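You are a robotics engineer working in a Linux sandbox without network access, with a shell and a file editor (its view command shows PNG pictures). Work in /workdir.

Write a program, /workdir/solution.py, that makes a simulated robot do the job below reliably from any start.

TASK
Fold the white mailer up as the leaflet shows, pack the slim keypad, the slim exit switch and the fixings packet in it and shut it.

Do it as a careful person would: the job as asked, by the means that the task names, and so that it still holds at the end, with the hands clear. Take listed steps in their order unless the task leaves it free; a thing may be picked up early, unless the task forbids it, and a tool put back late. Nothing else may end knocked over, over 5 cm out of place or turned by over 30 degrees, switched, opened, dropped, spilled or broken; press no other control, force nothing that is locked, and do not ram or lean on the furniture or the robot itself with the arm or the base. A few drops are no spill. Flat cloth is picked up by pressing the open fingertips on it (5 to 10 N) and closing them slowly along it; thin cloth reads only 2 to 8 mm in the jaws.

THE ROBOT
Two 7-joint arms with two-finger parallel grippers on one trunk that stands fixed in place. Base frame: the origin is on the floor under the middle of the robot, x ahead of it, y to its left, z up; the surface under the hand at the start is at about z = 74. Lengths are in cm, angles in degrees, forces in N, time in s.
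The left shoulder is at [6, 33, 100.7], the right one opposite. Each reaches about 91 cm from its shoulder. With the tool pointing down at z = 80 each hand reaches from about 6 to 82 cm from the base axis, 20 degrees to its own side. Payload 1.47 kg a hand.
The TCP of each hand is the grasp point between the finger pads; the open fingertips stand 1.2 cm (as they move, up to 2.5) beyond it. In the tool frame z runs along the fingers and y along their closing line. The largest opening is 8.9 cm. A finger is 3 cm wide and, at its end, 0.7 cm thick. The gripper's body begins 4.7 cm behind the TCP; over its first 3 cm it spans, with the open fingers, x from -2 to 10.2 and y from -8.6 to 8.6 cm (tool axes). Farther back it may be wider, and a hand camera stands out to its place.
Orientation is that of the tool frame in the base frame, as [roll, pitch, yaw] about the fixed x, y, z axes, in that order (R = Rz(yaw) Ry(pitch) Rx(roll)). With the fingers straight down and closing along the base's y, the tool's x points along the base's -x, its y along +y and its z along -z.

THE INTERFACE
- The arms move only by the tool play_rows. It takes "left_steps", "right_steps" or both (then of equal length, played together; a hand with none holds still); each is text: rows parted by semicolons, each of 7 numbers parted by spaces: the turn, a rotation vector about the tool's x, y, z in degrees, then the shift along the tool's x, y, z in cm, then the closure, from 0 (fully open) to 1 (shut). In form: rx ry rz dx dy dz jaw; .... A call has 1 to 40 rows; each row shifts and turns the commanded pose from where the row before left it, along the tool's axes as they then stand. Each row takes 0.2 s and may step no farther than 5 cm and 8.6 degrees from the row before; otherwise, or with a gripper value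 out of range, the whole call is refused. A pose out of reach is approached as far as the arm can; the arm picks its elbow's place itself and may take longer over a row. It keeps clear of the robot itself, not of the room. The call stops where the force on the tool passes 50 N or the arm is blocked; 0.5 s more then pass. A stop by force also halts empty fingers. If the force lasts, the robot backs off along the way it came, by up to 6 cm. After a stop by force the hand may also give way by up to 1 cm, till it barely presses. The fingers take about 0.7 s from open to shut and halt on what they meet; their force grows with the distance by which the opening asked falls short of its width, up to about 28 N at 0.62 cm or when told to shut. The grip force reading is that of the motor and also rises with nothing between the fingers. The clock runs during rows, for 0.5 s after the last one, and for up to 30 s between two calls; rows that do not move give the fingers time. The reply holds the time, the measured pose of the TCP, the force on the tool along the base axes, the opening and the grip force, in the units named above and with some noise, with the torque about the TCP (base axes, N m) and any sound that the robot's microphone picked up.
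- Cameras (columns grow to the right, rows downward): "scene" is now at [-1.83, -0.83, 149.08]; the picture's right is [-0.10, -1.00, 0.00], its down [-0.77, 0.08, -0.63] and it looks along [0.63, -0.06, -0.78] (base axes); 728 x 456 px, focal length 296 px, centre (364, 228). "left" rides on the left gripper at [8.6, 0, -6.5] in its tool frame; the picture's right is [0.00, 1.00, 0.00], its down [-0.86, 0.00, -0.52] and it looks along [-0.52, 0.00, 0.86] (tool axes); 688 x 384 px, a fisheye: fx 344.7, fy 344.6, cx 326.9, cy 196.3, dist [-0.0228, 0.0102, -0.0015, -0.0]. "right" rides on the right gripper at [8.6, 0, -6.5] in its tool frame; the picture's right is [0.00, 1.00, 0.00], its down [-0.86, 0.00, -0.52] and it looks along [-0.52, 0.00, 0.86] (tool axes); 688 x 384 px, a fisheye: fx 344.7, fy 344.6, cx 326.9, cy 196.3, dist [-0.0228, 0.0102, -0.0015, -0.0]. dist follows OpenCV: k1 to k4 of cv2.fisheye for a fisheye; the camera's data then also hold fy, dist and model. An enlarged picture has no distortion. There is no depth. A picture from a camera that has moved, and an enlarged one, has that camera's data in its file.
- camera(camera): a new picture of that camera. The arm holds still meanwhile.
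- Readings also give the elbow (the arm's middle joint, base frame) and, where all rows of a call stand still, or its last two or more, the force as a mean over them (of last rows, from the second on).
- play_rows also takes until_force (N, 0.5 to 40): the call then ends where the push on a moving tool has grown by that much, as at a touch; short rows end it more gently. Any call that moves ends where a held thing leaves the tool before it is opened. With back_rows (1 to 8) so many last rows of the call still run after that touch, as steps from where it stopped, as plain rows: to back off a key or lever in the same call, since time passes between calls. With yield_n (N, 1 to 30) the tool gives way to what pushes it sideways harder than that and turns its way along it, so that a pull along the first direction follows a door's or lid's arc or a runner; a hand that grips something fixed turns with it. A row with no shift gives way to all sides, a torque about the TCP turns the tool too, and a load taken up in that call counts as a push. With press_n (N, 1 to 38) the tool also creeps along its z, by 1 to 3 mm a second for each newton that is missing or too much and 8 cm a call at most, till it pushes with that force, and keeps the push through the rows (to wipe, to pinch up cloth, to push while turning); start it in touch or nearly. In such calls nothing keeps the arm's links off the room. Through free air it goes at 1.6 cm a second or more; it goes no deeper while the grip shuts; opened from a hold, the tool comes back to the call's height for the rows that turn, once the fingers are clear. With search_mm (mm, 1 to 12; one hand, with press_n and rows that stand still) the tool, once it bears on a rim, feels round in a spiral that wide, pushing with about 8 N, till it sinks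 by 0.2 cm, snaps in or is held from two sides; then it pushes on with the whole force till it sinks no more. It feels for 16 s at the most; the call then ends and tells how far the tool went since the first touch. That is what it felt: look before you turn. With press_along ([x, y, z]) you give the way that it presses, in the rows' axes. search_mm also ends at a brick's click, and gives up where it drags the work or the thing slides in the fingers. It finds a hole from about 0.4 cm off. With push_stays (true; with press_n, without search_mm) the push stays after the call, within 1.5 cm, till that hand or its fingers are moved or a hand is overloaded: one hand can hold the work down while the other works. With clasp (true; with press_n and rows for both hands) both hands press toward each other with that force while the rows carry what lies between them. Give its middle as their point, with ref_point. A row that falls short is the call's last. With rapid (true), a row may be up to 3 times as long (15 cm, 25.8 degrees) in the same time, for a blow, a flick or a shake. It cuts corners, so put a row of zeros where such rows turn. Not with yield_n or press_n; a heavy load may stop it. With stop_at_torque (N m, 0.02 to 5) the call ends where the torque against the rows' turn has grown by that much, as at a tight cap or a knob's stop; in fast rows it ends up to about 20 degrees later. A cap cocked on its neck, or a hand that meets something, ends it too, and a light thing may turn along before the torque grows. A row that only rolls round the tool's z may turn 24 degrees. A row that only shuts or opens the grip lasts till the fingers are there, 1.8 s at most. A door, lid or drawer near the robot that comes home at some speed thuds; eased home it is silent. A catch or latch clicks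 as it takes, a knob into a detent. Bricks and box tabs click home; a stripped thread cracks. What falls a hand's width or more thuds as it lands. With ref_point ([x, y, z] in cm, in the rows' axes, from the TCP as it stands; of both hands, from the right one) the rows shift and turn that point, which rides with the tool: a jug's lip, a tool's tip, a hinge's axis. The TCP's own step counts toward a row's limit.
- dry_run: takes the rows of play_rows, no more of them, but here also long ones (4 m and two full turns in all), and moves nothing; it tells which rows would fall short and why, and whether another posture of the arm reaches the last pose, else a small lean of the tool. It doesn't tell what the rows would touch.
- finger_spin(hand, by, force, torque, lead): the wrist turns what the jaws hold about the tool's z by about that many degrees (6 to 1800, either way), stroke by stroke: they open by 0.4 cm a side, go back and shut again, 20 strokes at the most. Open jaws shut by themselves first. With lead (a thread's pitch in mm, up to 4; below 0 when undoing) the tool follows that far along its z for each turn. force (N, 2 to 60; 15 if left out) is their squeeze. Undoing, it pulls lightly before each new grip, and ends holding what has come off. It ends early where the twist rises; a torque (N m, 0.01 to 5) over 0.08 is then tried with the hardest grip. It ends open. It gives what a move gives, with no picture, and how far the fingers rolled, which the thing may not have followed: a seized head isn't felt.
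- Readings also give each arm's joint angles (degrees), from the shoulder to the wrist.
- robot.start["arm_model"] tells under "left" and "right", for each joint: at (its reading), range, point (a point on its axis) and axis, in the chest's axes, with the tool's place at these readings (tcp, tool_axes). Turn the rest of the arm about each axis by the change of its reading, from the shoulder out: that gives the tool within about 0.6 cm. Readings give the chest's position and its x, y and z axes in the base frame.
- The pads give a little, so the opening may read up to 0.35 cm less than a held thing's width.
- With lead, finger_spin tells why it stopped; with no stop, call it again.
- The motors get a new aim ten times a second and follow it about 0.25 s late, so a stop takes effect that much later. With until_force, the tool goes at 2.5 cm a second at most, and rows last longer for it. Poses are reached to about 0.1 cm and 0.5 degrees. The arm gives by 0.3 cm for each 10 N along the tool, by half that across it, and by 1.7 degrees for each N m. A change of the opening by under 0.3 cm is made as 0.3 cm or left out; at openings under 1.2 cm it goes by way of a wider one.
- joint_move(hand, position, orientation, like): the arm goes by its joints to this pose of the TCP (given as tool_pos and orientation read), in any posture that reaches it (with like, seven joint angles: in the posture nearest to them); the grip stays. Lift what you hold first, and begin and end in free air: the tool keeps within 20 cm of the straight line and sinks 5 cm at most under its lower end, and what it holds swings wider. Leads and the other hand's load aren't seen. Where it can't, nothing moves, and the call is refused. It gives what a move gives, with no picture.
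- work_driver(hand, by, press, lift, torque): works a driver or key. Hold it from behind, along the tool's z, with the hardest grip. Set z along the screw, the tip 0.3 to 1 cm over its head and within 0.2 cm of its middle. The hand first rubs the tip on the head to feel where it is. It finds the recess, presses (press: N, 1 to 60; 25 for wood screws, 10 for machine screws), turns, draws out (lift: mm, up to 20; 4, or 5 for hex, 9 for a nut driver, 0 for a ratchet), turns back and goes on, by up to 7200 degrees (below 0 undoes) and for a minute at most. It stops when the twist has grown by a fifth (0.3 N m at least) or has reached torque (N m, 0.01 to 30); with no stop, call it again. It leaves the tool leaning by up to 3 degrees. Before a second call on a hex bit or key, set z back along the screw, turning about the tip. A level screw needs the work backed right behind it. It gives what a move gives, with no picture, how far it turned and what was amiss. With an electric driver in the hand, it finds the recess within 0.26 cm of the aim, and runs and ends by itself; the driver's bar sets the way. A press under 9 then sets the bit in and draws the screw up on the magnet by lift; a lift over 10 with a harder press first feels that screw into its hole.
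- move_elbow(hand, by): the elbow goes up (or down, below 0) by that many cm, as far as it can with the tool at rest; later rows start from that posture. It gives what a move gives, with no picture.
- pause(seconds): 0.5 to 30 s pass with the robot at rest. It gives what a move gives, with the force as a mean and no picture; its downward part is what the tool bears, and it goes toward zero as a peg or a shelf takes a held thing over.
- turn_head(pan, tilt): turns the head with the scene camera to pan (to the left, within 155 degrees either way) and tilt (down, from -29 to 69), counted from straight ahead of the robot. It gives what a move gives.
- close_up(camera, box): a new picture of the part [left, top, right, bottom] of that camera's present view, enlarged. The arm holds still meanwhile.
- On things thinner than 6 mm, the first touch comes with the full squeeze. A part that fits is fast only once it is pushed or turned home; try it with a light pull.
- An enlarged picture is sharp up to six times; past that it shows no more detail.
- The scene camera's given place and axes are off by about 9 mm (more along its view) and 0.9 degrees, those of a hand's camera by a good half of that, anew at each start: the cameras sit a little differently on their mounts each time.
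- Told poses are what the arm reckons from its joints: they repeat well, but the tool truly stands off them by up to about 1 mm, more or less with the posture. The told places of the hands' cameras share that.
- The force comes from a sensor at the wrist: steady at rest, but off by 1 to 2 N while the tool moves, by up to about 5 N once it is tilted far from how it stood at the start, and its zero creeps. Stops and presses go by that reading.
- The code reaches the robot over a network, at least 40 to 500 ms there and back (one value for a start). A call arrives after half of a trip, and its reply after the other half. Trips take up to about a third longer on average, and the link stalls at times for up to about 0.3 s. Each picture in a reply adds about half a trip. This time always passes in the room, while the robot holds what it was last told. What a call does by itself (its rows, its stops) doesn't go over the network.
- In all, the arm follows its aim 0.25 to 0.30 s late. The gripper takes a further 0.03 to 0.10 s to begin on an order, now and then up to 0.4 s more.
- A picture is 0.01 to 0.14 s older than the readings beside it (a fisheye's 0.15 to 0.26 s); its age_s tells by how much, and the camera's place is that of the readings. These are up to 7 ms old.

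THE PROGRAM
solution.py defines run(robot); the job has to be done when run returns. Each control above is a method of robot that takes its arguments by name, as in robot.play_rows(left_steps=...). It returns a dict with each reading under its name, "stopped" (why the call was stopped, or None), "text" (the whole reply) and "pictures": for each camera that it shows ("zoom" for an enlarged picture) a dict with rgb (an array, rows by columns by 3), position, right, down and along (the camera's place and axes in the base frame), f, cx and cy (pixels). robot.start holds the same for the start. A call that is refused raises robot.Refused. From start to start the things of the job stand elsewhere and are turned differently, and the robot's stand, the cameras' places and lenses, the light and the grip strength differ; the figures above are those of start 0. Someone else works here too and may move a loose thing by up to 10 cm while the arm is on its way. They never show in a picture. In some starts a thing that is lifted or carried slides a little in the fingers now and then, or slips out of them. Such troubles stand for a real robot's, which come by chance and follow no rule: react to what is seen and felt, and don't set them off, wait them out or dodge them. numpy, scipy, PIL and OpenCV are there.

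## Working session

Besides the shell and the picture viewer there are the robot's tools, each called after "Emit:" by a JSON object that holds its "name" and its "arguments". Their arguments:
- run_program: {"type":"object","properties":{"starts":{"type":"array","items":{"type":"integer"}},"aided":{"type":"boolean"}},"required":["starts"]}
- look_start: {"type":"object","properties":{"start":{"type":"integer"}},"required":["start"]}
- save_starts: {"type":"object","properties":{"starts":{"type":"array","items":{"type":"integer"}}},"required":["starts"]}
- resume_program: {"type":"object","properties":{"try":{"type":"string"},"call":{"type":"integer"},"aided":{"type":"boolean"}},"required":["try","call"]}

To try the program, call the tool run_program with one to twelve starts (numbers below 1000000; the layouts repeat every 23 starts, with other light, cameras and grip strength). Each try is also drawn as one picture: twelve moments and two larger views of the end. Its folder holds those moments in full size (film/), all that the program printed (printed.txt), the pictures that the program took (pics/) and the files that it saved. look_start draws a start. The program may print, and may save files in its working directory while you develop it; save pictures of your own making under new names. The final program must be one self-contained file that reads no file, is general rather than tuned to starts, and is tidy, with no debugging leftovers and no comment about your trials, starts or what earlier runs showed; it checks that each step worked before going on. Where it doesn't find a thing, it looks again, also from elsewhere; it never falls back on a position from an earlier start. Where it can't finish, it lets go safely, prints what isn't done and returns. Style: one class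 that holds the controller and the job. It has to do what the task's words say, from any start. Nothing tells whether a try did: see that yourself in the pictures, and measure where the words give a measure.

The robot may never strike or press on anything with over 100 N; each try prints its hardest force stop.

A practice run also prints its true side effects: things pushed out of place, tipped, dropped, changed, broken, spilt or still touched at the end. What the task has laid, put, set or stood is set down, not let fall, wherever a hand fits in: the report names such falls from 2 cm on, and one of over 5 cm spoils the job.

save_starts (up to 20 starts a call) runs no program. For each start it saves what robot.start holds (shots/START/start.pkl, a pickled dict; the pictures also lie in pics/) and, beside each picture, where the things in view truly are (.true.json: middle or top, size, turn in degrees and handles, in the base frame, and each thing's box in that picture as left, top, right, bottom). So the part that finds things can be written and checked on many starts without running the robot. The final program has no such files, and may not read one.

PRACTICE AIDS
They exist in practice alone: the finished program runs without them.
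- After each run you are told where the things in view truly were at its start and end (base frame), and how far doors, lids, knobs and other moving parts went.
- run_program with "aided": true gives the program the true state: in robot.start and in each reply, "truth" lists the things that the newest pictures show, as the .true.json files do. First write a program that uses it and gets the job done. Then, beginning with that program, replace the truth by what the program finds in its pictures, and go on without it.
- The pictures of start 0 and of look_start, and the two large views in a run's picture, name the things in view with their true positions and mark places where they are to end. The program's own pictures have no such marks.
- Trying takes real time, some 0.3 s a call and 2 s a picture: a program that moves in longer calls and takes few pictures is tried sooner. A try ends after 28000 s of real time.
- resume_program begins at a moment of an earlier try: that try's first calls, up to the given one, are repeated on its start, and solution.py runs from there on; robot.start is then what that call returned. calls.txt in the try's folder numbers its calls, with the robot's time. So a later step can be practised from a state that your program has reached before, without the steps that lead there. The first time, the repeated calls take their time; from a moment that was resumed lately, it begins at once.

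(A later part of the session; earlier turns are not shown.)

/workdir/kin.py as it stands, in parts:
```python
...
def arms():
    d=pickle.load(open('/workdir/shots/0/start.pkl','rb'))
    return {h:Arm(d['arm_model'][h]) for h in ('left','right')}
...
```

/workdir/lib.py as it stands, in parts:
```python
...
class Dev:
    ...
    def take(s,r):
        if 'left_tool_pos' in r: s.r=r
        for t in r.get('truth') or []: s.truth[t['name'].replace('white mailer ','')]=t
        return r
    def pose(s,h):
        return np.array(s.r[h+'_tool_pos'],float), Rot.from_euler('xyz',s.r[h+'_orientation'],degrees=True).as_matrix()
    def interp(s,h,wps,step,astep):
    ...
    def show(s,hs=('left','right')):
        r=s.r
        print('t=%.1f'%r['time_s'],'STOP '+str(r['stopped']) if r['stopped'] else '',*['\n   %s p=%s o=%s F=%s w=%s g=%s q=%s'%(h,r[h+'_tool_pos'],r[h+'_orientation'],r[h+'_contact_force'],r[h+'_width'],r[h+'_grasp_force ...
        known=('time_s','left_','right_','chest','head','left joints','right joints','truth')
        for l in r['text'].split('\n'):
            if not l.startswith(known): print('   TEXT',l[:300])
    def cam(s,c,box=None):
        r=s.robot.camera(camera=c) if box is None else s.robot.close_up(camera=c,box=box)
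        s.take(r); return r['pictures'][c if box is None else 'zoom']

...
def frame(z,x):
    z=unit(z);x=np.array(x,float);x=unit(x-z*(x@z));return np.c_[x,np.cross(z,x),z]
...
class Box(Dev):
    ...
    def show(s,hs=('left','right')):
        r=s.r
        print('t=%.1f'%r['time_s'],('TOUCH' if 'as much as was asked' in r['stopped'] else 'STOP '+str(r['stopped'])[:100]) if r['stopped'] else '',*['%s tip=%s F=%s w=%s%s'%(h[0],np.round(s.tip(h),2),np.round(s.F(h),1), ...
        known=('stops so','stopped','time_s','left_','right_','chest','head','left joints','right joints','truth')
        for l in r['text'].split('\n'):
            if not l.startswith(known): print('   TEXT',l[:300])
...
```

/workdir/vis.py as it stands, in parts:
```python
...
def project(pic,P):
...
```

View /workdir/pics/sheet0.png

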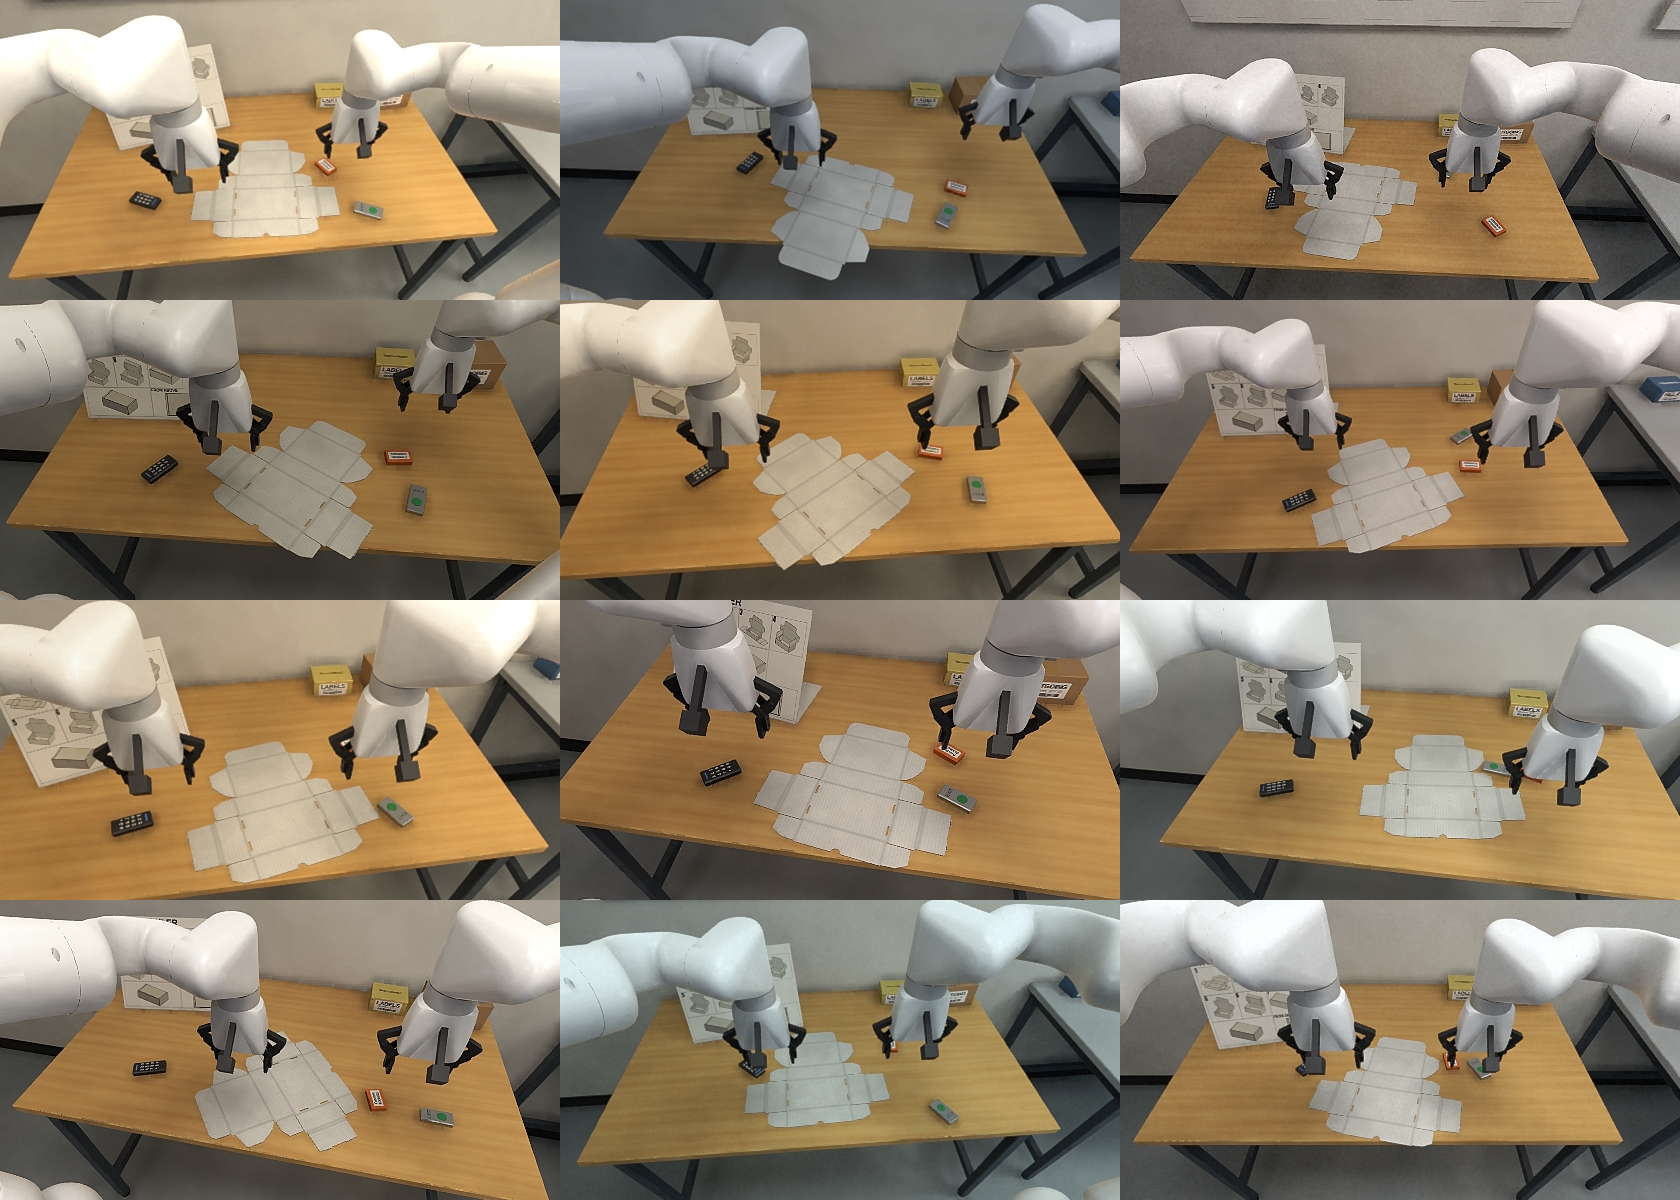

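View /workdir/runs/003_start0/pics/003_zoom.png

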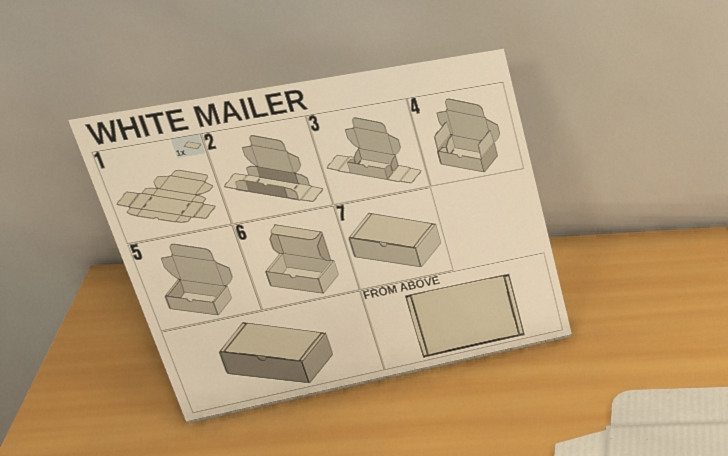

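View /workdir/runs/003_start0/pics/004_zoom.png

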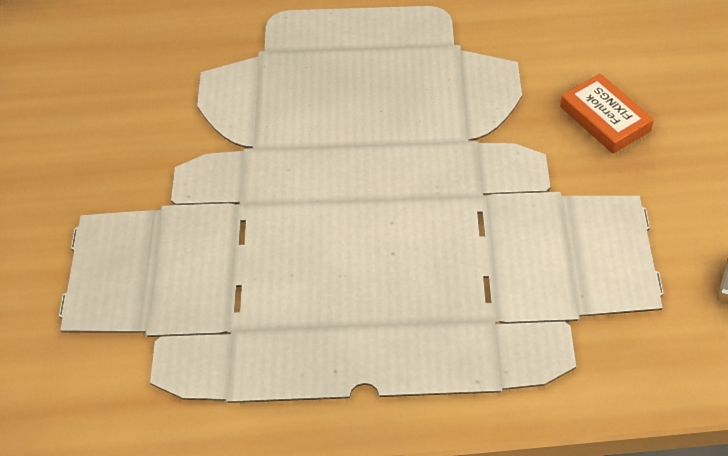

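```bash
cd /workdir; for r in 005 006 007 008 009 010 011; do echo "=== $r"; wc -l runs/${r}_start0/solution.py runs/${r}_start0/calls.txt; done; cat runs/010_start0/solution.py; cat runs/010_start0/printed.txt | cut -c1-200 | tail -50
```

```text
=== 005
  21 runs/005_start0/solution.py
  23 runs/005_start0/calls.txt
  44 total
=== 006
  24 runs/006_start0/solution.py
  19 runs/006_start0/calls.txt
  43 total
=== 007
  28 runs/007_start0/solution.py
  57 runs/007_start0/calls.txt
  85 total
=== 008
  23 runs/008_start0/solution.py
  26 runs/008_start0/calls.txt
  49 total
=== 009
  24 runs/009_start0/solution.py
  61 runs/009_start0/calls.txt
  85 total
=== 010
  23 runs/010_start0/solution.py
  49 runs/010_start0/calls.txt
  72 total
=== 011
  24 runs/011_start0/solution.py
  69 runs/011_start0/calls.txt
  93 total
import sys; sys.path.insert(0,'/workdir')
from lib import *
np.set_printoptions(suppress=True)
def run(robot):
    d=Box(robot)
    d.M=Rz(-93.6)
    z=(-sd(3),0,-cd(3))
    def pad(u,h): return d.T((u,-8.75,h),z,(0,-1,0),0,(0,-4.44,0))
    def a(tag): print(tag,[ (t['now']) for t in d.r['truth'] if 'right front ear' in t['name'] or 'front wall' in t['name']],np.round(d.F('right'),1),np.round(d.tip('right'),2))
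    d.mv('right',[pad(10+5.55*cd(x),5.6*sd(x)) for x in (15,20,25,30,35,40,45,50,55)],step=0.3,quiet=True);a('arc')
    d.mv('right',pad(12.3,4.3),step=0.3,quiet=True);a('in')
    d.mv('right',pad(11.5,3.5),step=0.3,quiet=True);a('in')
    d.mv('right',pad(17.0,3.5),step=0.5,quiet=True);a('rel')
    dn=(0,0,-1)
    d.mv('right',pad(17.0,8),quiet=True);a('up')
    d.mv('right',[d.T((17,-8.75,8),dn,(0,-1,0))]*3+[d.T((17,-8.75,1),dn,(0,-1,0))],quiet=True);a('closed')
    for u,h in [(10.7,3),(9.5,3),(8.3,3),(7,2),(6,0.7)]:
        w=[d.T((12,-8.75,1.5),dn,(0,-1,0)),d.T((10.7,-8.75,3),dn,(0,-1,0)),d.T((u,-8.75,h),dn,(0,-1,0))]
        d.mv('right',w,step=0.7,quiet=True);a('push')
        d.mv('right',[d.T((11.5,-8.75,3),dn,(0,-1,0))]*(u<11)+[d.T((17,-8.75,1),dn,(0,-1,0))],step=1,quiet=True);a('   rel')
        d.take(robot.pause(seconds=5));a('   5s')
    d.take(robot.pause(seconds=30));a('   30s')
    d.snap()
arc [56.8, 0.0] [ 4.3 -2.1  3.7] [ 8.61 -8.84  5.11]
in [61.8, -0.0] [13.6 -6.2 21.8] [ 8.16 -8.78  5.2 ]
in [72.1, 0.0] [ 4.4 -0.9 -2.3] [ 7.66 -8.71  4.27]
rel [41.2, 0.1] [ 0.4  0.1 -0.2] [12.54 -8.77  4.9 ]
up [41.2, 0.1] [ 0.4  0.2 -0.1] [12.62 -8.71  8.24]
closed [41.2, 0.1] [ 0.3  0.5 -0.4] [16.99 -8.77  0.93]
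push [100.0, 0.0] [ 1.3  0.1 -0.4] [10.75 -8.65  3.02]
   rel [49.6, 0.0] [0.3 0.3 0.2] [17.04 -8.82  1.04]
   5s [49.6, 0.0] [0.1 0.6 0.2] [16.99 -8.8   1.06]
push [117.3, 0.0] [1.2 0.4 0.2] [ 9.58 -8.7   2.92]
   rel [58.8, 0.0] [0.2 0.1 0.4] [17.06 -8.7   1.02]
   5s [58.8, 0.0] [ 0.3 -0.2  0.3] [16.96 -8.67  1.02]
push [130.1, 0.0] [ 1.1 -0.   0.3] [ 8.38 -8.78  3.01]
   rel [65.9, 0.0] [ 0.5  0.3 -0.1] [17.02 -8.75  1.01]
   5s [65.9, 0.0] [ 0.4  0.1 -0.2] [16.99 -8.75  1.02]
push [153.6, 0.0] [1.  0.1 0.5] [ 7.02 -8.78  2.02]
   rel [78.8, 0.0] [ 0.1  0.1 -0.4] [16.97 -8.8   1.  ]
   5s [78.8, 0.0] [ 0.1  0.2 -0.3] [16.93 -8.77  1.02]
push [172.0, -0.0] [ 5.1 -0.7  5.8] [ 6.15 -8.74  0.86]
   rel [90.4, 0.0] [0.3 0.  0. ] [16.86 -8.82  0.78]
   5s [90.4, 0.0] [0.1 0.1 0. ] [16.84 -8.8   0.79]
   30s [90.4, 0.0] [-0.   0.1  0.2] [16.84 -8.8   0.79]
  ANG  [54.3, -1.3, 74.1] -94.0 0 BW=-0 FW=0 LFE=0 LIW=0 LOW=0 LWT=-0 RBE=0 RFE=90.4 RIW=-0 ROW=0 RWT=-0
```

```bash
cd /workdir; cat > core.py <<'E'
import numpy as np
from scipy.spatial.transform import Rotation as Rot

HANDS = ('left', 'right')
DOWN = np.array([0.0, 0.0, -1.0])
FULL = 8.88

def vec(*a): return np.array(a, float)
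def unit(v): return np.asarray(v, float) / np.linalg.norm(v)
def sind(a): return np.sin(np.radians(a))
def cosd(a): return np.cos(np.radians(a))
def turn_z(a): return Rot.from_euler('z', a, degrees=True).as_matrix()
def wrap(a): return (a + 180) % 360 - 180
def tip_length(width): return np.sqrt(5.5 ** 2 - (width / 2 - 0.9) ** 2) - 3.004
def axes(z, x):
    z = unit(z); x = unit(np.asarray(x, float) - z * np.dot(x, z))
    return np.c_[x, np.cross(z, x), z]

class Core:
    def __init__(self, robot):
        self.robot = robot
        self.truth = {}
        self.sounds = []
        self.take(robot.start)
        self.width = {h: (self.now[h + '_width'] if self.now[h + '_width'] > 0.3 else 0.0) for h in HANDS}
        self.table = 74.0
        self.sync()

    # ---- development aids
    def sync(self):
        m = self.truth['white mailer']
        self.M = turn_z(m['yaw']); self.o = vec(*m['centre'][:2], self.table)
    def ang(self, tag=''):
        t = {t['name'].replace('white mailer ', ''): t for t in self.now.get('truth', [])}
        m = self.truth['white mailer']
        print('  ANG', tag, m['centre'], m['yaw'], m['tilt'], ' '.join('%s=%.0f' % (''.join(w[0] for w in n.split()).upper(), x['now']) for n, x in sorted(t.items()) if 'now' in x and abs(x['now']) > 1))
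    def show(self, tag='', hands=HANDS, q=False):
        r = self.now
        if isinstance(hands, str): hands = [hands]
        f = lambda v: ' '.join('%.1f' % x for x in v)
        print(tag, 't=%.0f' % r['time_s'], *['%s[%s] F[%s] w%.1f%s' % (h[0].upper(), ' '.join('%.2f' % x for x in self.tip(h)), f(self.force(h)), r[h + '_width'], np.round(r[h + '_joint angles']).astype(int) if q else '') for h in hands])
    def snap(self, tag='', c=(0, 2, 5), w=190):
        from vis import project
        if not hasattr(self, 'sc'): self.sc = self.robot.camera(camera='scene')['pictures']['scene']
        q = project(self.sc, self.o + self.M @ vec(*c))
        r = self.robot.close_up(camera='scene', box=[int(q[0] - w / 2), int(q[1] - w * .31), int(q[0] + w / 2), int(q[1] + w * .31)])
        self.take(r)
        if 'truth' in r: self.now = dict(self.now, truth=r['truth'])
        self.ang(tag)

    # ---- readings
    def take(self, reply):
        if 'left_tool_pos' in reply: self.now = reply
        for t in reply.get('truth') or []: self.truth[t['name'].replace('white mailer ', '')] = t
        known = ('stops so', 'stopped', 'time_s', 'left_', 'right_', 'chest', 'head', 'left joints', 'right joints', 'truth')
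        if 'left_tool_pos' in reply and reply is not self.robot.start:
            for l in reply['text'].split('\n'):
                if l and not l.startswith(known): print('   TEXT', l[:200])
            if reply['stopped'] and 'as much as was asked' not in reply['stopped']: print('   STOP', reply['stopped'][:120])
        return reply
    def pose(self, hand):
        return vec(*self.now[hand + '_tool_pos']), Rot.from_euler('xyz', self.now[hand + '_orientation'], degrees=True).as_matrix()
    def tip(self, hand):
        p, R = self.pose(hand)
        return self.M.T @ (p + R[:, 2] * tip_length(self.now[hand + '_width']) - self.o)
    def force(self, hand): return self.M.T @ vec(*self.now[hand + '_contact_force'])

    # ---- motion
    def at(self, point, z, x, width=0.0, pad=None):
        """Waypoint with the fingertips' middle (or the pad on the side `pad`) at a point of the mailer's frame."""
        R = axes(z, x)
        offset = R[:, 2] * tip_length(width)
        if pad is not None: offset = offset + R[:, 1] * np.sign(R[:, 1] @ pad) * width / 2
        return self.o + self.M @ (vec(*point) - offset), self.M @ R, width
    @staticmethod
    def split(hand, R):
        axis = np.cross(DOWN, R[:, 2])
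        lean = axis / max(np.linalg.norm(axis), 1e-9) * np.arccos(np.clip(-R[2, 2], -1, 1))
        x = Rot.from_rotvec(-lean).apply(R[:, 0])
        middle = 45 if hand == 'right' else -45
        return np.r_[lean, np.radians(middle + wrap(np.degrees(np.arctan2(x[1], x[0])) - middle))]
    @staticmethod
    def join(a):
        return Rot.from_rotvec(a[:3]).as_matrix() @ axes(DOWN, (np.cos(a[3]), np.sin(a[3]), 0))
    def rows(self, paths, step, turn):
        last = {h: (*self.pose(h), self.width[h]) for h in paths}
        rows = {h: [] for h in paths}
        for i in range(max(len(p) for p in paths.values())):
            goal = {h: p[min(i, len(p) - 1)] for h, p in paths.items()}
            ends = {h: (self.split(h, last[h][1]), self.split(h, goal[h][1])) for h in paths}
            n = max(max(np.linalg.norm(goal[h][0] - last[h][0]) / step,
                        np.degrees(np.linalg.norm((b - a)[:3]) + abs(b - a)[3]) / turn) for h, (a, b) in ends.items())
            n = max(1, int(np.ceil(n - 1e-6)))
            for h, (a, b) in ends.items():
                R = last[h][1]
                for k in range(1, n + 1):
                    nxt = self.join(a + (b - a) * k / n)
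                    width = last[h][2] + (goal[h][2] - last[h][2]) * k / n
                    row = [*Rot.from_matrix(R.T @ nxt).as_rotvec(degrees=True), *R.T @ (goal[h][0] - last[h][0]) / n, np.clip(1 - width / FULL, 0, 1)]
                    rows[h].append(' '.join('%.4f' % v for v in row))
                    R = nxt
                last[h] = goal[h]
        return rows
    def move_both(self, paths, step=4.0, turn=8.0, **options):
        rows = self.rows(paths, step, turn)
        for h, p in paths.items(): self.width[h] = p[-1][2]
        for a in range(0, len(next(iter(rows.values()))), 40):
            reply = self.take(self.robot.play_rows(**{h + '_steps': ';'.join(r[a:a + 40]) for h, r in rows.items()}, **options))
            if reply['stopped']: break
        return reply
    def move(self, hand, *path, **options): return self.move_both({hand: list(path)}, **options)
    def here(self, hand, shift=(0, 0, 0), width=None):
        p, R = self.pose(hand)
        return p + self.M @ vec(*shift), R, self.width[hand] if width is None else width
    def shift(self, hand, by, **options): return self.move(hand, self.here(hand, by), **options)
    def along(self, hand, direction): return [float(v) for v in self.pose(hand)[1].T @ self.M @ unit(direction)]
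    def touch(self, hand, by=(0, 0, -2), force=3.0, step=0.25):
        return bool(self.shift(hand, by, step=step, until_force=force)['stopped'])
    def press(self, hand, force, direction=DOWN, rows=3, **options):
        return self.move(hand, *[self.here(hand)] * rows, press_n=force, press_along=self.along(hand, direction), **options)
    def transfer(self, hand, goal, height):
        self.transfer_both({hand: goal}, height)
    def transfer_both(self, goals, height):
        """Up to a height over the table, across and down."""
        paths = {}
        for h, (q, S, width) in goals.items():
            p, R = self.pose(h)
            z = self.table + height + 2.4
            paths[h] = [(vec(p[0], p[1], max(z, p[2])), R, self.width[h]), (vec(q[0], q[1], max(z, q[2])), S, width), (q, S, width)]
        return self.move_both(paths)
    def upright(self, point, heading, width):
        return vec(point[0], point[1], self.table + point[2] + tip_length(width)), axes(DOWN, (cosd(heading), sind(heading), 0)), width
    def ready(self):
        like = {'left': [6, 24, -40, 106, 19, 57, 135], 'right': [-6, 24, 40, 106, -19, 57, -135]}
        for h, s in (('right', -1), ('left', 1)):
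            self.take(self.robot.joint_move(hand=h, position=[42, 38 * s, 100], orientation=[180, 0, 90 * -s + 0.0], like=[-43 * -s * -1, 50, 80, 115, -44, 48, -128]))
E
python3 - <<'E'
import sys; sys.path.insert(0,'/workdir')
import numpy as np, kin
from core import *
np.set_printoptions(precision=0,suppress=True)
A=kin.arms()
for h,s in (('left',1),('right',-1)):
  for hd in (180,90,0,-90):
    seen=[]
    rng=np.random.default_rng(0)
    for k in range(25):
        q0=vec(rng.uniform(-90,90),rng.uniform(10,50),rng.uniform(-100,100),100,rng.uniform(-90,90),60,rng.uniform(-170,170))
        q,e=A[h].ik(vec(42,38*s,98),axes(DOWN,(cosd(hd),sind(hd),0)),q0,50,center=0.5)
        if e<0.1 and q[1]>0: seen.append((A[h].fk(q)[2][3],q))
    seen.sort(key=lambda t:t[0][1]*s)
    for el,q in seen[::5]: print(h,hd,el,q)
E
cat runs/012_start0/calls.txt | head -8 | cut -c1-300; grep -h like runs/0*/printed.txt | head
```

```text
left 180 [ 19.   7. 107.] [  72.   84. -124.  129.   62.  111.  116.]
left 180 [  5.  58. 116.] [-102.   64.  120.  131.  -51.   93. -143.]
left 180 [ 12.  62. 106.] [ -87.   86.  125.  128.  -63.  113. -131.]
left 90 [ 17.   7. 110.] [  77.   77. -122.  129.   59.  105.   30.]
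left 90 [  0.  46. 127.] [-130.   34.  131.  134.  -26.   72.  105.]
left 90 [  8.  61. 111.] [-94.  75. 122. 130. -58. 103. 134.]
left 0 [ 14.   7. 114.] [  82.   69. -121.  130.   54.   98.  -56.]
left 0 [  1.  50. 125.] [-120.   41.  125.  134.  -34.   76.   22.]
left -90 [  9.  11. 121.] [  94.   52. -121.  132.   43.   84. -136.]
left -90 [  9.  61. 111.] [-94.  76. 122. 130. -58. 104. -46.]
right 180 [ 19.  -7. 107.] [  72.   84. -124.  129.   62.  111.  116.]
right 180 [  5. -59. 116.] [-102.   64.  120.  131.  -51.   93. -143.]
right 180 [ 12. -62. 106.] [ -87.   86.  125.  129.  -63.  113. -131.]
right 90 [  9. -11. 121.] [  94.   52. -121.  132.   43.   84. -136.]
right 90 [  9. -61. 111.] [-94.  76. 122. 130. -58. 104. -46.]
right 0 [ 14.  -7. 114.] [  82.   69. -121.  130.   54.   98.  -56.]
right 0 [  1. -50. 125.] [-120.   41.  125.  134.  -34.   76.   22.]
right -90 [ 17.  -7. 110.] [  77.   77. -122.  129.   59.  105.   30.]
right -90 [  0. -46. 127.] [-130.   34.  131.  134.  -26.   72.  105.]
right -90 [  8. -61. 111.] [-94.  75. 122. 130. -58. 103. 134.]
1 2.6 s play_rows
2 5.7 s joint_move
3 7.9 s play_rows
4 10.2 s play_rows
5 11.6 s play_rows
6 14.4 s play_rows
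7 17.2 s play_rows
8 20.0 s play_rows
like left 37.7 [ -43.   56.   81.  115.  -44.   48. -128.]
like right 37.1 [ -71.   42.  100.  134.  -47.   65. -120.]
like left 37.7 [ -43.   56.   81.  115.  -44.   48. -128.]
like right 37.0 [ -78.   46.  104.  137.  -49.   66. -120.]
like left 37.7 [ -43.   56.   81.  115.  -44.   48. -128.]
like right 37.0 [ -78.   46.  104.  137.  -49.   66. -120.]
like right 38.3 [  -6.   24.   40.  106.  -19.   57. -135.]
```

```bash
cd /workdir; python3 - <<'E'
import re
s=open('core.py').read()
i=s.index('    def ready(self):')
s=s[:i]+'''    def ready(self):
        self.move_both({h: [(vec(42, 36 * s, 100), axes(DOWN, (-1, 0, 0)), FULL)] for h, s in zip(HANDS, (1, -1))})
        for h, s in zip(HANDS, (1, -1)):
            self.take(self.robot.joint_move(hand=h, position=[46, 30 * s, 100], orientation=[180, 0, 180], like=[-50, 30, 70, 120, -30, 70, -140]))
'''
open('core.py','w').write(s)
E
cat > job.py <<'E'
from core import *
np.set_printoptions(suppress=True, precision=2)
U, V, Z = np.eye(3)
ITEMS = {'slim keypad': (4.4, 9.6, 1.7), 'slim exit switch': (4.2, 8.6, 1.6), 'fixings packet': (4.6, 7.0, 1.6)}
def lean(direction, angle):
    """Tool axis that points down, with the fingertips leading in `direction`."""
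    return DOWN * cosd(angle) + unit(direction) * sind(angle)

class Job(Core):
    def item(self, name):
        t = self.truth[name]
        return vec(*t['centre'][:2]), t['yaw']
    def pick(self, hand, name, headings):
        c, yaw = self.item(name)
        w = ITEMS[name][0]
        heading = min((yaw + 90, yaw - 90), key=lambda a: abs(wrap(a - headings)))
        p, R, _ = self.upright((*c, 0.35), heading, w)
        self.transfer(hand, (p, R, w + 2.6), 8)
        self.move(hand, *[(p, R, w - 0.25)] * 4)
        self.show('grip ' + name, hand); print(self.now[hand + '_grasp_force'])
    def place(self, hand, name, c, heading):
        w = ITEMS[name][0]
        p, R, _ = self.upright((*c, 0.9), heading, w)
        self.transfer(hand, (p, R, self.width[hand]), 4)
        self.touch(hand, (0, 0, -1.2))
        self.move(hand, *[self.here(hand, width=w + 1.5)] * 3, self.here(hand, (0, 0, 6), w + 1.5))

    def drag(self, points, centre, yaw, force=12):
        """points: hand -> (u, v)"""
        y0 = np.degrees(np.arctan2(self.M[1, 0], self.M[0, 0])); dy = wrap(yaw - y0)
        goals = {}
        for h, p in points.items():
            q = self.o + self.M @ vec(*p, 0)
            goals[h] = self.upright((q[0], q[1], 1.0), 180, 5.0)
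        self.transfer_both(goals, 5)
        for h in goals: self.touch(h)
        self.move_both({h: [self.here(h)] * 3 for h in goals}, press_n=force)
        self.show('pressed')
        paths = {}
        for h, p in points.items():
            p0, R0 = self.pose(h); loc = self.M.T @ (p0 - self.o); paths[h] = []
            for t in np.linspace(0, 1, 2 + int(abs(dy) / 8))[1:]:
                o = self.o + t * (vec(*centre, self.table) - self.o)
                paths[h].append((o + turn_z(y0 + t * dy) @ loc, R0, 5.0))
        self.move_both(paths, step=0.8, press_n=force)
        self.show('dragged')
        self.move_both({h: [self.here(h, (0, 0, 4))] for h in goals})
        self.ang('drag'); self.sync()

    def hold(self, hand, point, z, x, width=FULL, force=25, height=5):
        self.transfer(hand, self.at((*point, 1.0), z, x, width), height)
        self.touch(hand)
        self.press(hand, force, push_stays=True)

    def edge_lift(self, hand, hinge, out, length, x, angle=50, height=5):
        """Raise the free edge of a flat panel on the inner pad of one finger."""
        hinge = vec(*hinge, 0)
        z = lean(-out, 3)
        self.transfer(hand, self.at(hinge + out * (length + 1.0) + Z * 0.8, z, x, FULL, out), height)
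        self.touch(hand, force=2.5)
        self.show('table', hand)
        self.press(hand, 5, -out, rows=12)
        self.show('edge', hand)
        p, R, _ = self.here(hand)
        arc = [(p + self.M @ (out * (cosd(a) - 1) + Z * sind(a)) * length, R, FULL) for a in np.arange(5, angle + 1, 5)]
        self.move(hand, *arc, step=0.25, press_n=5, press_along=self.along(hand, -out * cosd(20) - Z * sind(20)))
        self.show('lifted', hand); self.ang()
E
cat > solution.py <<'E'
import sys; sys.path.insert(0,'/workdir')
from job import *
def run(robot):
    j=Job(robot); j.ready(); j.show('ready',q=True)
    j.pick('right','slim exit switch',120); j.place('right','slim exit switch',(50,-46),180)
    j.drag({'left':(-14,0),'right':(14,0)},(45,-6),-90)
    j.drag({'left':(-14,0),'right':(14,0)},(45,-6),-90)
    j.show('',q=True)
    j.hold('left',(2,0),DOWN,-V,force=20); j.show('hold',q=True)
    j.edge_lift('right',(4,24.23),V,5.5,-U)
    j.show('',q=True)
    j.snap()
E
```

```text
(no output)
```

Emit:
{"name": "run_program", "arguments": {"starts": [0], "aided": true}}

```text
start 0: the program ran to its end; ended at 69 s after 29 calls; force stops 0; side effects: mb box is still touched; picture: runs/013_start0/film.png
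truly, at the start (base frame, cm): white mailer middle [54.0, -1.3, 74.1], turned -93.0 degrees; slim keypad middle [58.5, 37.0, 74.8], turned 156.0 degrees; white mailer inside top [54.4, -1.4, 74.3], turned -93.0 degrees; slim exit switch middle [47.3, -33.1, 74.8], turned -26.0 degrees; fixings packet middle [67.3, -23.6, 74.8], turned -59.0 degrees; white mailer right inner wall middle [52.8, -21.4, 74.1], turned to 0.0 degrees (shut 90.0, open 0.0); white mailer right wall top middle [53.0, -18.1, 74.1], turned to 0.0 degrees (shut 90.0, open 0.0); white mailer right outer wall middle [53.2, -14.7, 74.1], turned to 0.0 degrees (shut 90.0, open 0.0); white mailer right front ear middle [44.2, -13.5, 74.1], turned to -0.0 degrees (shut 90.0, open 0.0); white mailer right back ear middle [62.3, -14.6, 74.1], turned to 0.0 degrees (shut 90.0, open 0.0); white mailer front wall middle [44.8, -0.8, 74.1], turned to 0.0 degrees (shut 90.0, open 0.0); white mailer right lid wing middle [71.6, -13.9, 74.1], turned to 0.0 degrees (shut 90.0, open 0.0); white mailer left front ear middle [45.7, 11.9, 74.1], turned to -0.0 degrees (shut 90.0, open 0.0); white mailer back wall middle [63.2, -1.9, 74.1], turned to -0.0 degrees (shut 90.0, open 0.0); white mailer left outer wall middle [54.8, 12.0, 74.1], turned to 0.0 degrees (shut 90.0, open 0.0); white mailer left wall top middle [55.0, 15.4, 74.1], turned to 0.0 degrees (shut 90.0, open 0.0)
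truly, at the end (base frame, cm): white mailer middle [47.7, -4.7, 74.1], turned -91.0 degrees; slim keypad middle [58.5, 37.0, 74.8], turned 156.0 degrees; white mailer inside top [48.1, -4.7, 74.3], turned -91.0 degrees; slim exit switch middle [50.1, -46.0, 74.8], turned 90.0 degrees; fixings packet middle [67.3, -23.6, 74.8], turned -59.0 degrees; white mailer back wall middle [56.9, -4.9, 74.2], turned to 0.0 degrees (shut 90.0, open 0.0); white mailer lid middle [65.9, -5.1, 74.2], turned to -0.0 degrees (shut 90.0, open 0.0); white mailer front wall middle [38.5, -4.5, 74.2], turned to 0.0 degrees (shut 90.0, open 0.0); white mailer right lid wing middle [65.8, -16.6, 74.2], turned to 0.0 degrees (shut 90.0, open 0.0); white mailer right outer wall middle [47.4, -18.1, 74.2], turned to 0.0 degrees (shut 90.0, open 0.0); white mailer tuck flap middle [74.6, -5.4, 74.1], turned to 0.0 degrees (shut 90.0, open 0.0); white mailer right back ear middle [56.5, -17.7, 74.2], turned to 0.0 degrees (shut 90.0, open 0.0); white mailer right front ear middle [38.3, -17.2, 74.2], turned to 0.0 degrees (shut 90.0, open 0.0); white mailer right wall top middle [47.3, -21.5, 74.2], turned to -0.0 degrees (shut 90.0, open 0.0); white mailer left outer wall middle [48.0, 8.7, 74.2], turned to 0.0 degrees (shut 90.0, open 0.0); white mailer left back ear middle [57.1, 7.8, 74.2], turned to 0.0 degrees (shut 90.0, open 0.0)
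truly, parts that move: white mailer right inner wall turns from 90 (shut) to 0 (open) degrees: 0 at the start, 0 to 0.1 on the way, 0.1 at the end; white mailer right wall top turns from 90 (shut) to 0 (open) degrees: 0 at the start, 0 to 0 on the way, -0 at the end; white mailer right outer wall turns from 90 (shut) to 0 (open) degrees: 0 at the start, 0 to 0 on the way, 0 at the end; white mailer right front ear turns from 90 (shut) to 0 (open) degrees: -0 at the start, -0 to -0 on the way, 0 at the end; white mailer right back ear turns from 90 (shut) to 0 (open) degrees: 0 at the start, 0 to 0 on the way, 0 at the end; white mailer front wall turns from 90 (shut) to 0 (open) degrees: 0 at the start, 0 to 0 on the way, 0 at the end; white mailer right lid wing turns from 90 (shut) to 0 (open) degrees: 0 at the start, 0 to 0 on the way, 0 at the end; white mailer left front ear turns from 90 (shut) to 0 (open) degrees: -0 at the start, -0 to -0 on the way, 0 at the end
ready t=11 L[-30.81 -9.60 24.75] F[0.1 0.3 -0.4] w8.9[ -88   53  116  123  -46   88 -137] R[29.12 -6.50 24.84] F[0.3 0.4 -0.1] w8.9[ -88   53  116  122  -45   88 -137]
grip slim exit switch t=17 R[32.15 -5.03 0.34] F[-0.1 -0.0 -0.1] w4.2
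16.6
pressed t=33 L[-13.94 0.01 0.29] F[-2.0 -4.8 13.4] w5.1 R[13.94 -0.14 0.33] F[1.9 -3.1 12.3] w5.0
   STOP stopped in row 5 (right hand): the held thing left the tool; the commanded pose is now the measured one
dragged t=35 L[-12.84 -1.77 0.37] F[-0.7 -0.0 0.7] w5.0 R[15.06 -1.61 0.35] F[0.1 0.7 1.7] w4.9
  ANG drag [52.1, -2.3, 74.2] -93.0 0 
pressed t=43 L[-13.88 0.04 0.28] F[-3.1 -4.4 13.4] w5.1 R[13.93 0.00 0.29] F[4.2 -3.4 12.9] w5.0
   STOP stopped in row 9 (left hand): the held thing left the tool; the commanded pose is now the measured one
dragged t=46 L[-11.28 -4.51 0.36] F[-1.0 -0.5 1.5] w5.0 R[16.41 -3.72 0.38] F[0.3 0.1 1.3] w4.9
  ANG drag [47.8, -4.1, 74.2] -91.0 0 
 t=47 L[-13.31 0.21 4.31] F[-0.4 0.4 -0.2] w5.0[ -38   50   76  121  -59   60 -111] R[14.46 -0.10 4.21] F[0.6 0.1 -0.1] w4.9[ -58   45   80  131  -57   55 -121]
hold t=52 L[2.42 0.64 1.59] F[-4.8 -0.1 4.9] w8.9[ -12   61   66  104  -63   55 -104] R[17.14 -0.49 1.88] F[4.8 0.6 -5.3] w4.9[ -55   44   75  131  -58   56 -119]
   TEXT right hand out of reach, approached as far as the arm can: row 13 (row 13: the arm is stretched; short by 1.4 cm and 4.0 degrees)
table t=60 R[4.10 25.06 4.70] F[0.8 0.4 0.2] w8.9
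edge t=63 R[4.11 22.79 4.71] F[0.3 0.3 -0.1] w8.9
lifted t=68 R[4.16 16.85 7.50] F[0.4 0.5 -0.3] w8.9
  ANG  [47.7, -4.7, 74.1] -91.0 0 
 t=68 L[2.43 0.72 0.38] F[-3.9 1.8 10.9] w9.0[ -10   62   64  102  -64   56 -103] R[4.16 16.85 7.50] F[0.4 0.5 -0.3] w8.9[ -3  49  37  78 -28  66 -56]
  ANG  [47.7, -4.7, 74.1] -91.0 0
```

View /workdir/runs/013_start0/film.png

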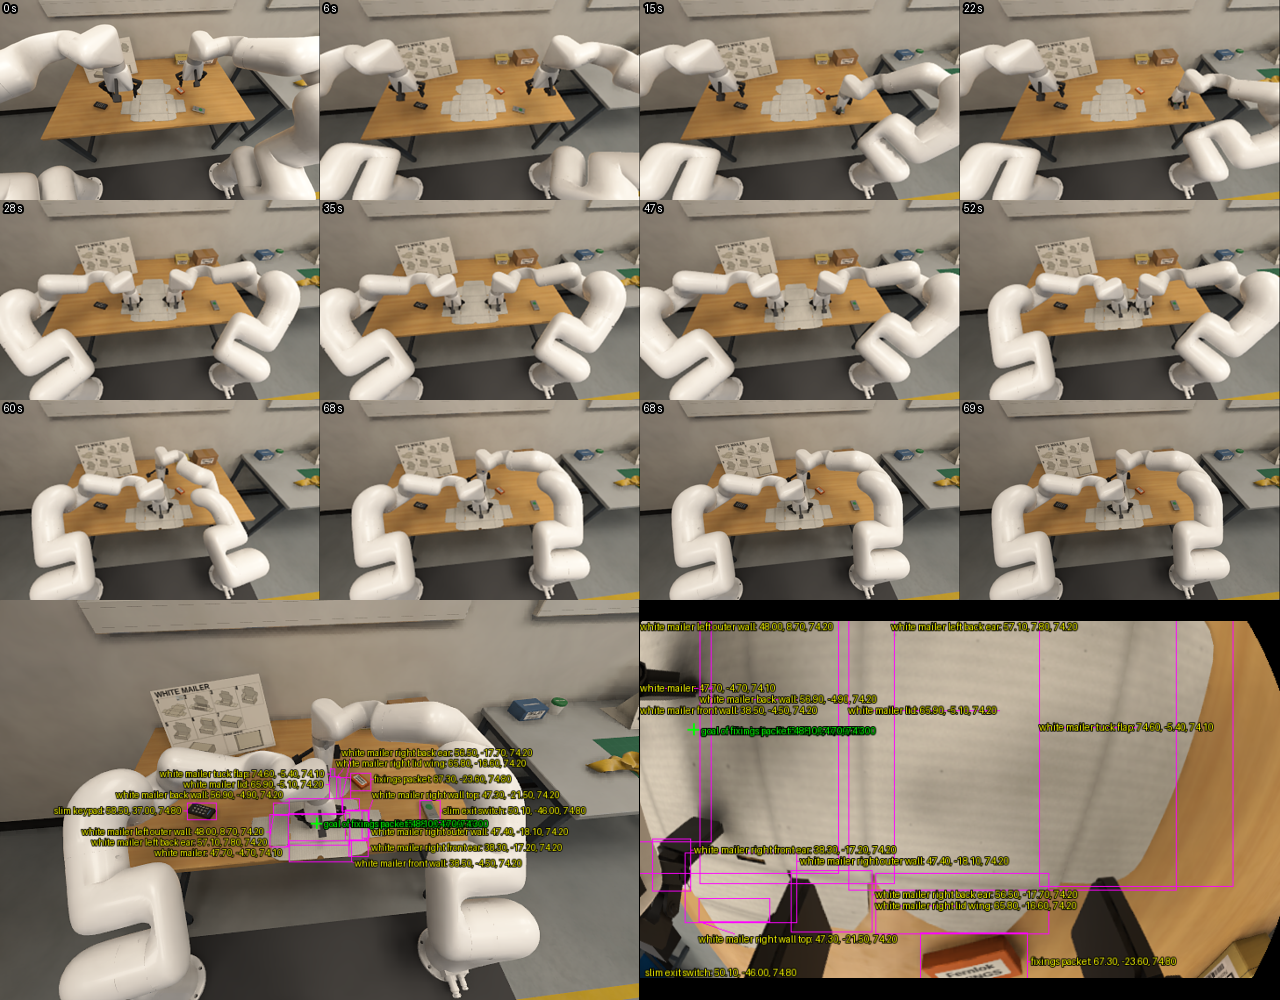

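```bash
cd /workdir; python3 - <<'E'
s=open('core.py').read()
a=s.index('    def rows(self, paths'); b=s.index('    def move(self, hand')
s=s[:a]+'''    def subdivide(self, paths, step, turn):
        last = {h: (*self.pose(h), self.width[h]) for h in paths}
        poses = {h: [] for h in paths}
        for i in range(max(len(p) for p in paths.values())):
            goal = {h: p[min(i, len(p) - 1)] for h, p in paths.items()}
            ends = {h: (self.split(h, last[h][1]), self.split(h, goal[h][1])) for h in paths}
            n = max(max(np.linalg.norm(goal[h][0] - last[h][0]) / step,
                        np.degrees(np.linalg.norm((b - a)[:3]) + abs(b - a)[3]) / turn) for h, (a, b) in ends.items())
            n = max(1, int(np.ceil(n - 1e-6)))
            for h, (a, b) in ends.items():
                for t in np.arange(1, n + 1) / n:
                    poses[h].append((last[h][0] + t * (goal[h][0] - last[h][0]), self.join(a + t * (b - a)), last[h][2] + t * (goal[h][2] - last[h][2])))
            last = goal
        return poses
    def move_both(self, paths, step=4.0, turn=8.0, **options):
        while True:
            poses = self.subdivide(paths, step, turn)
            steps = {}
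            for h in poses:
                p, R = self.pose(h)
                rows = []
                for q, S, width in poses[h][:40]:
                    row = [*Rot.from_matrix(R.T @ S).as_rotvec(degrees=True), *R.T @ (q - p), np.clip(1 - width / FULL, 0, 1)]
                    rows.append(' '.join('%.4f' % v for v in row))
                    p, R = q, S
                steps[h + '_steps'] = ';'.join(rows)
            reply = self.take(self.robot.play_rows(**steps, **options))
            stop = reply['stopped'] or ''
            row = re.search(r'row (\\d+)', stop)
            done = min(int(row.group(1)), len(rows)) if row else len(rows)
            for h in poses: self.width[h] = poses[h][done - 1][2]
            paths = {h: p[done:] for h, p in poses.items()}
            if not paths[h] or (stop and 'held thing' not in stop) or 'out of reach' in reply['text']:
                return reply
'''+s[b:]
s=s.replace('import numpy as np','import re\nimport numpy as np',1)
s=s.replace('''    def upright(''','''    def rest(self, *hands, height=8):
        self.transfer_both({h: self.upright((44, 34 if h == 'left' else -40, 16), 180, FULL) for h in hands}, height)
    def upright(''')
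open('core.py','w').write(s)
s=open('job.py').read()
s=s.replace('5.0))','FULL))').replace('180, 5.0)','180, FULL)')
open('job.py','w').write(s)
E
cat > solution.py <<'E'
import sys; sys.path.insert(0,'/workdir')
from job import *
def run(robot):
    j=Job(robot); j.ready(); j.show('ready',q=True)
    j.pick('right','slim exit switch',120); j.place('right','slim exit switch',(50,-46),180)
    j.drag({'left':(-15,0),'right':(15,0)},(44.5,-7),-90)
    j.drag({'left':(-15,0),'right':(15,0)},(44.5,-7),-90)
    j.transfer('right',j.at((6,24,4),DOWN,-U,FULL),4)
    j.hold('left',(2,0),DOWN,-V,force=20); j.show('hold',q=True)
    j.edge_lift('right',(4,24.23),V,5.5,-U,height=2)
    j.show('',q=True)
    j.snap()
E
```

```text
(no output)
```

Emit:
{"name": "run_program", "arguments": {"starts": [0], "aided": true}}

```text
start 0: the program ran to its end; ended at 68 s after 30 calls; force stops 0; side effects: mb box is still touched; mb box flap is still touched; picture: runs/014_start0/film.png
truly, at the start (base frame, cm): white mailer middle [54.0, -1.3, 74.1], turned -93.0 degrees; slim keypad middle [58.5, 37.0, 74.8], turned 156.0 degrees; white mailer inside top [54.4, -1.4, 74.3], turned -93.0 degrees; slim exit switch middle [47.3, -33.1, 74.8], turned -26.0 degrees; fixings packet middle [67.3, -23.6, 74.8], turned -59.0 degrees; white mailer right inner wall middle [52.8, -21.4, 74.1], turned to 0.0 degrees (shut 90.0, open 0.0); white mailer right wall top middle [53.0, -18.1, 74.1], turned to 0.0 degrees (shut 90.0, open 0.0); white mailer right outer wall middle [53.2, -14.7, 74.1], turned to 0.0 degrees (shut 90.0, open 0.0); white mailer right front ear middle [44.2, -13.5, 74.1], turned to -0.0 degrees (shut 90.0, open 0.0); white mailer right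 back ear middle [62.3, -14.6, 74.1], turned to 0.0 degrees (shut 90.0, open 0.0); white mailer front wall middle [44.8, -0.8, 74.1], turned to 0.0 degrees (shut 90.0, open 0.0); white mailer right lid wing middle [71.6, -13.9, 74.1], turned to 0.0 degrees (shut 90.0, open 0.0); white mailer left front ear middle [45.7, 11.9, 74.1], turned to -0.0 degrees (shut 90.0, open 0.0); white mailer back wall middle [63.2, -1.9, 74.1], turned to -0.0 degrees (shut 90.0, open 0.0); white mailer left outer wall middle [54.8, 12.0, 74.1], turned to 0.0 degrees (shut 90.0, open 0.0); white mailer left wall top middle [55.0, 15.4, 74.1], turned to 0.0 degrees (shut 90.0, open 0.0)
truly, at the end (base frame, cm): white mailer middle [44.9, -6.7, 74.1], turned -91.0 degrees; slim keypad middle [58.5, 37.0, 74.8], turned 156.0 degrees; white mailer inside top [45.3, -6.7, 74.3], turned -91.0 degrees; slim exit switch middle [50.1, -46.0, 74.8], turned 90.0 degrees; fixings packet middle [67.3, -23.6, 74.8], turned -59.0 degrees; white mailer tuck flap middle [71.4, -7.1, 78.3], turned to 3.4 degrees (shut 90.0, open 0.0); white mailer lid middle [63.0, -7.0, 76.1], turned to 8.1 degrees (shut 90.0, open 0.0); white mailer front wall middle [35.7, -6.6, 74.2], turned to 0.0 degrees (shut 90.0, open 0.0); white mailer back wall middle [54.1, -6.9, 74.4], turned to 5.4 degrees (shut 90.0, open 0.0); white mailer right lid wing middle [62.9, -18.5, 76.1], turned to 0.0 degrees (shut 90.0, open 0.0); white mailer right outer wall middle [44.7, -20.1, 74.2], turned to 0.0 degrees (shut 90.0, open 0.0); white mailer right back ear middle [53.8, -19.6, 74.4], turned to 0.0 degrees (shut 90.0, open 0.0); white mailer right front ear middle [35.7, -19.3, 74.2], turned to 0.0 degrees (shut 90.0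, open 0.0); white mailer right wall top middle [44.7, -23.5, 74.2], turned to -0.0 degrees (shut 90.0, open 0.0); white mailer left outer wall middle [45.1, 6.7, 74.2], turned to 0.1 degrees (shut 90.0, open 0.0); white mailer left lid wing middle [63.3, 4.5, 76.1], turned to 0.0 degrees (shut 90.0, open 0.0)
truly, parts that move: white mailer right inner wall turns from 90 (shut) to 0 (open) degrees: 0 at the start, 0 to 0 on the way, 0 at the end; white mailer right wall top turns from 90 (shut) to 0 (open) degrees: 0 at the start, 0 to 0 on the way, -0 at the end; white mailer right outer wall turns from 90 (shut) to 0 (open) degrees: 0 at the start, 0 to 0 on the way, 0 at the end; white mailer right front ear turns from 90 (shut) to 0 (open) degrees: -0 at the start, -0 to -0 on the way, 0 at the end; white mailer right back ear turns from 90 (shut) to 0 (open) degrees: 0 at the start, 0 to 0 on the way, 0 at the end; white mailer front wall turns from 90 (shut) to 0 (open) degrees: 0 at the start, 0 to 0 on the way, 0 at the end; white mailer right lid wing turns from 90 (shut) to 0 (open) degrees: 0 at the start, 0 to 0 on the way, 0 at the end; white mailer left front ear turns from 90 (shut) to 0 (open) degrees: -0 at the start, -0 to -0 on the way, 0 at the end
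ready t=11 L[-30.81 -9.60 24.75] F[0.1 0.3 -0.4] w8.9[ -88   53  116  123  -46   88 -137] R[29.12 -6.50 24.84] F[0.3 0.4 -0.1] w8.9[ -88   53  116  122  -45   88 -137]
grip slim exit switch t=17 R[32.15 -5.03 0.34] F[-0.1 -0.0 -0.1] w4.2
16.6
pressed t=33 L[-14.95 0.00 0.33] F[-2.5 -4.2 12.5] w8.9 R[14.92 -0.09 0.34] F[3.6 -3.8 14.1] w8.9
dragged t=37 L[-8.81 -9.58 0.19] F[-3.3 3.8 10.5] w9.1 R[20.94 -8.01 0.17] F[-1.5 4.2 10.8] w9.1
   STOP stopped in row 1 (left hand): the held thing left the tool; the commanded pose is now the measured one
  ANG drag [45.7, -6.0, 74.2] -91.0 0 
pressed t=44 L[-14.92 0.00 0.31] F[-2.3 -3.0 12.8] w8.9 R[15.01 -0.09 0.29] F[3.4 -3.8 12.6] w8.9
dragged t=46 L[-14.08 -0.99 0.30] F[-3.0 4.4 10.3] w9.0 R[15.78 -0.64 0.29] F[-2.7 3.7 10.4] w9.0
  ANG drag [44.9, -6.6, 74.2] -91.0 0 
hold t=56 L[2.14 0.10 0.30] F[-6.3 -3.0 20.2] w8.9[ -2  60  63  99 -62  62 -99] R[5.99 24.01 4.02] F[0.1 0.4 -0.2] w8.9[-11  59  46  72 -43  66 -51]
table t=59 R[3.96 26.24 0.31] F[0.6 0.3 0.4] w8.9
edge t=63 R[4.09 25.26 0.46] F[0.1 4.4 -0.3] w8.9
lifted t=67 R[4.15 24.59 5.22] F[0.1 8.6 1.2] w8.9
  ANG  [44.9, -6.7, 74.1] -91.0 0 BW=5 L=8 TF=3
 t=67 L[2.22 0.06 0.29] F[-3.4 -2.6 19.8] w9.0[ -2  60  63  99 -61  62 -99] R[4.15 24.59 5.22] F[0.1 8.6 1.2] w8.9[ -6  61  45  63 -40  72 -53]
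  ANG  [44.9, -6.7, 74.1] -91.0 0 BW=5 L=8 TF=3
```

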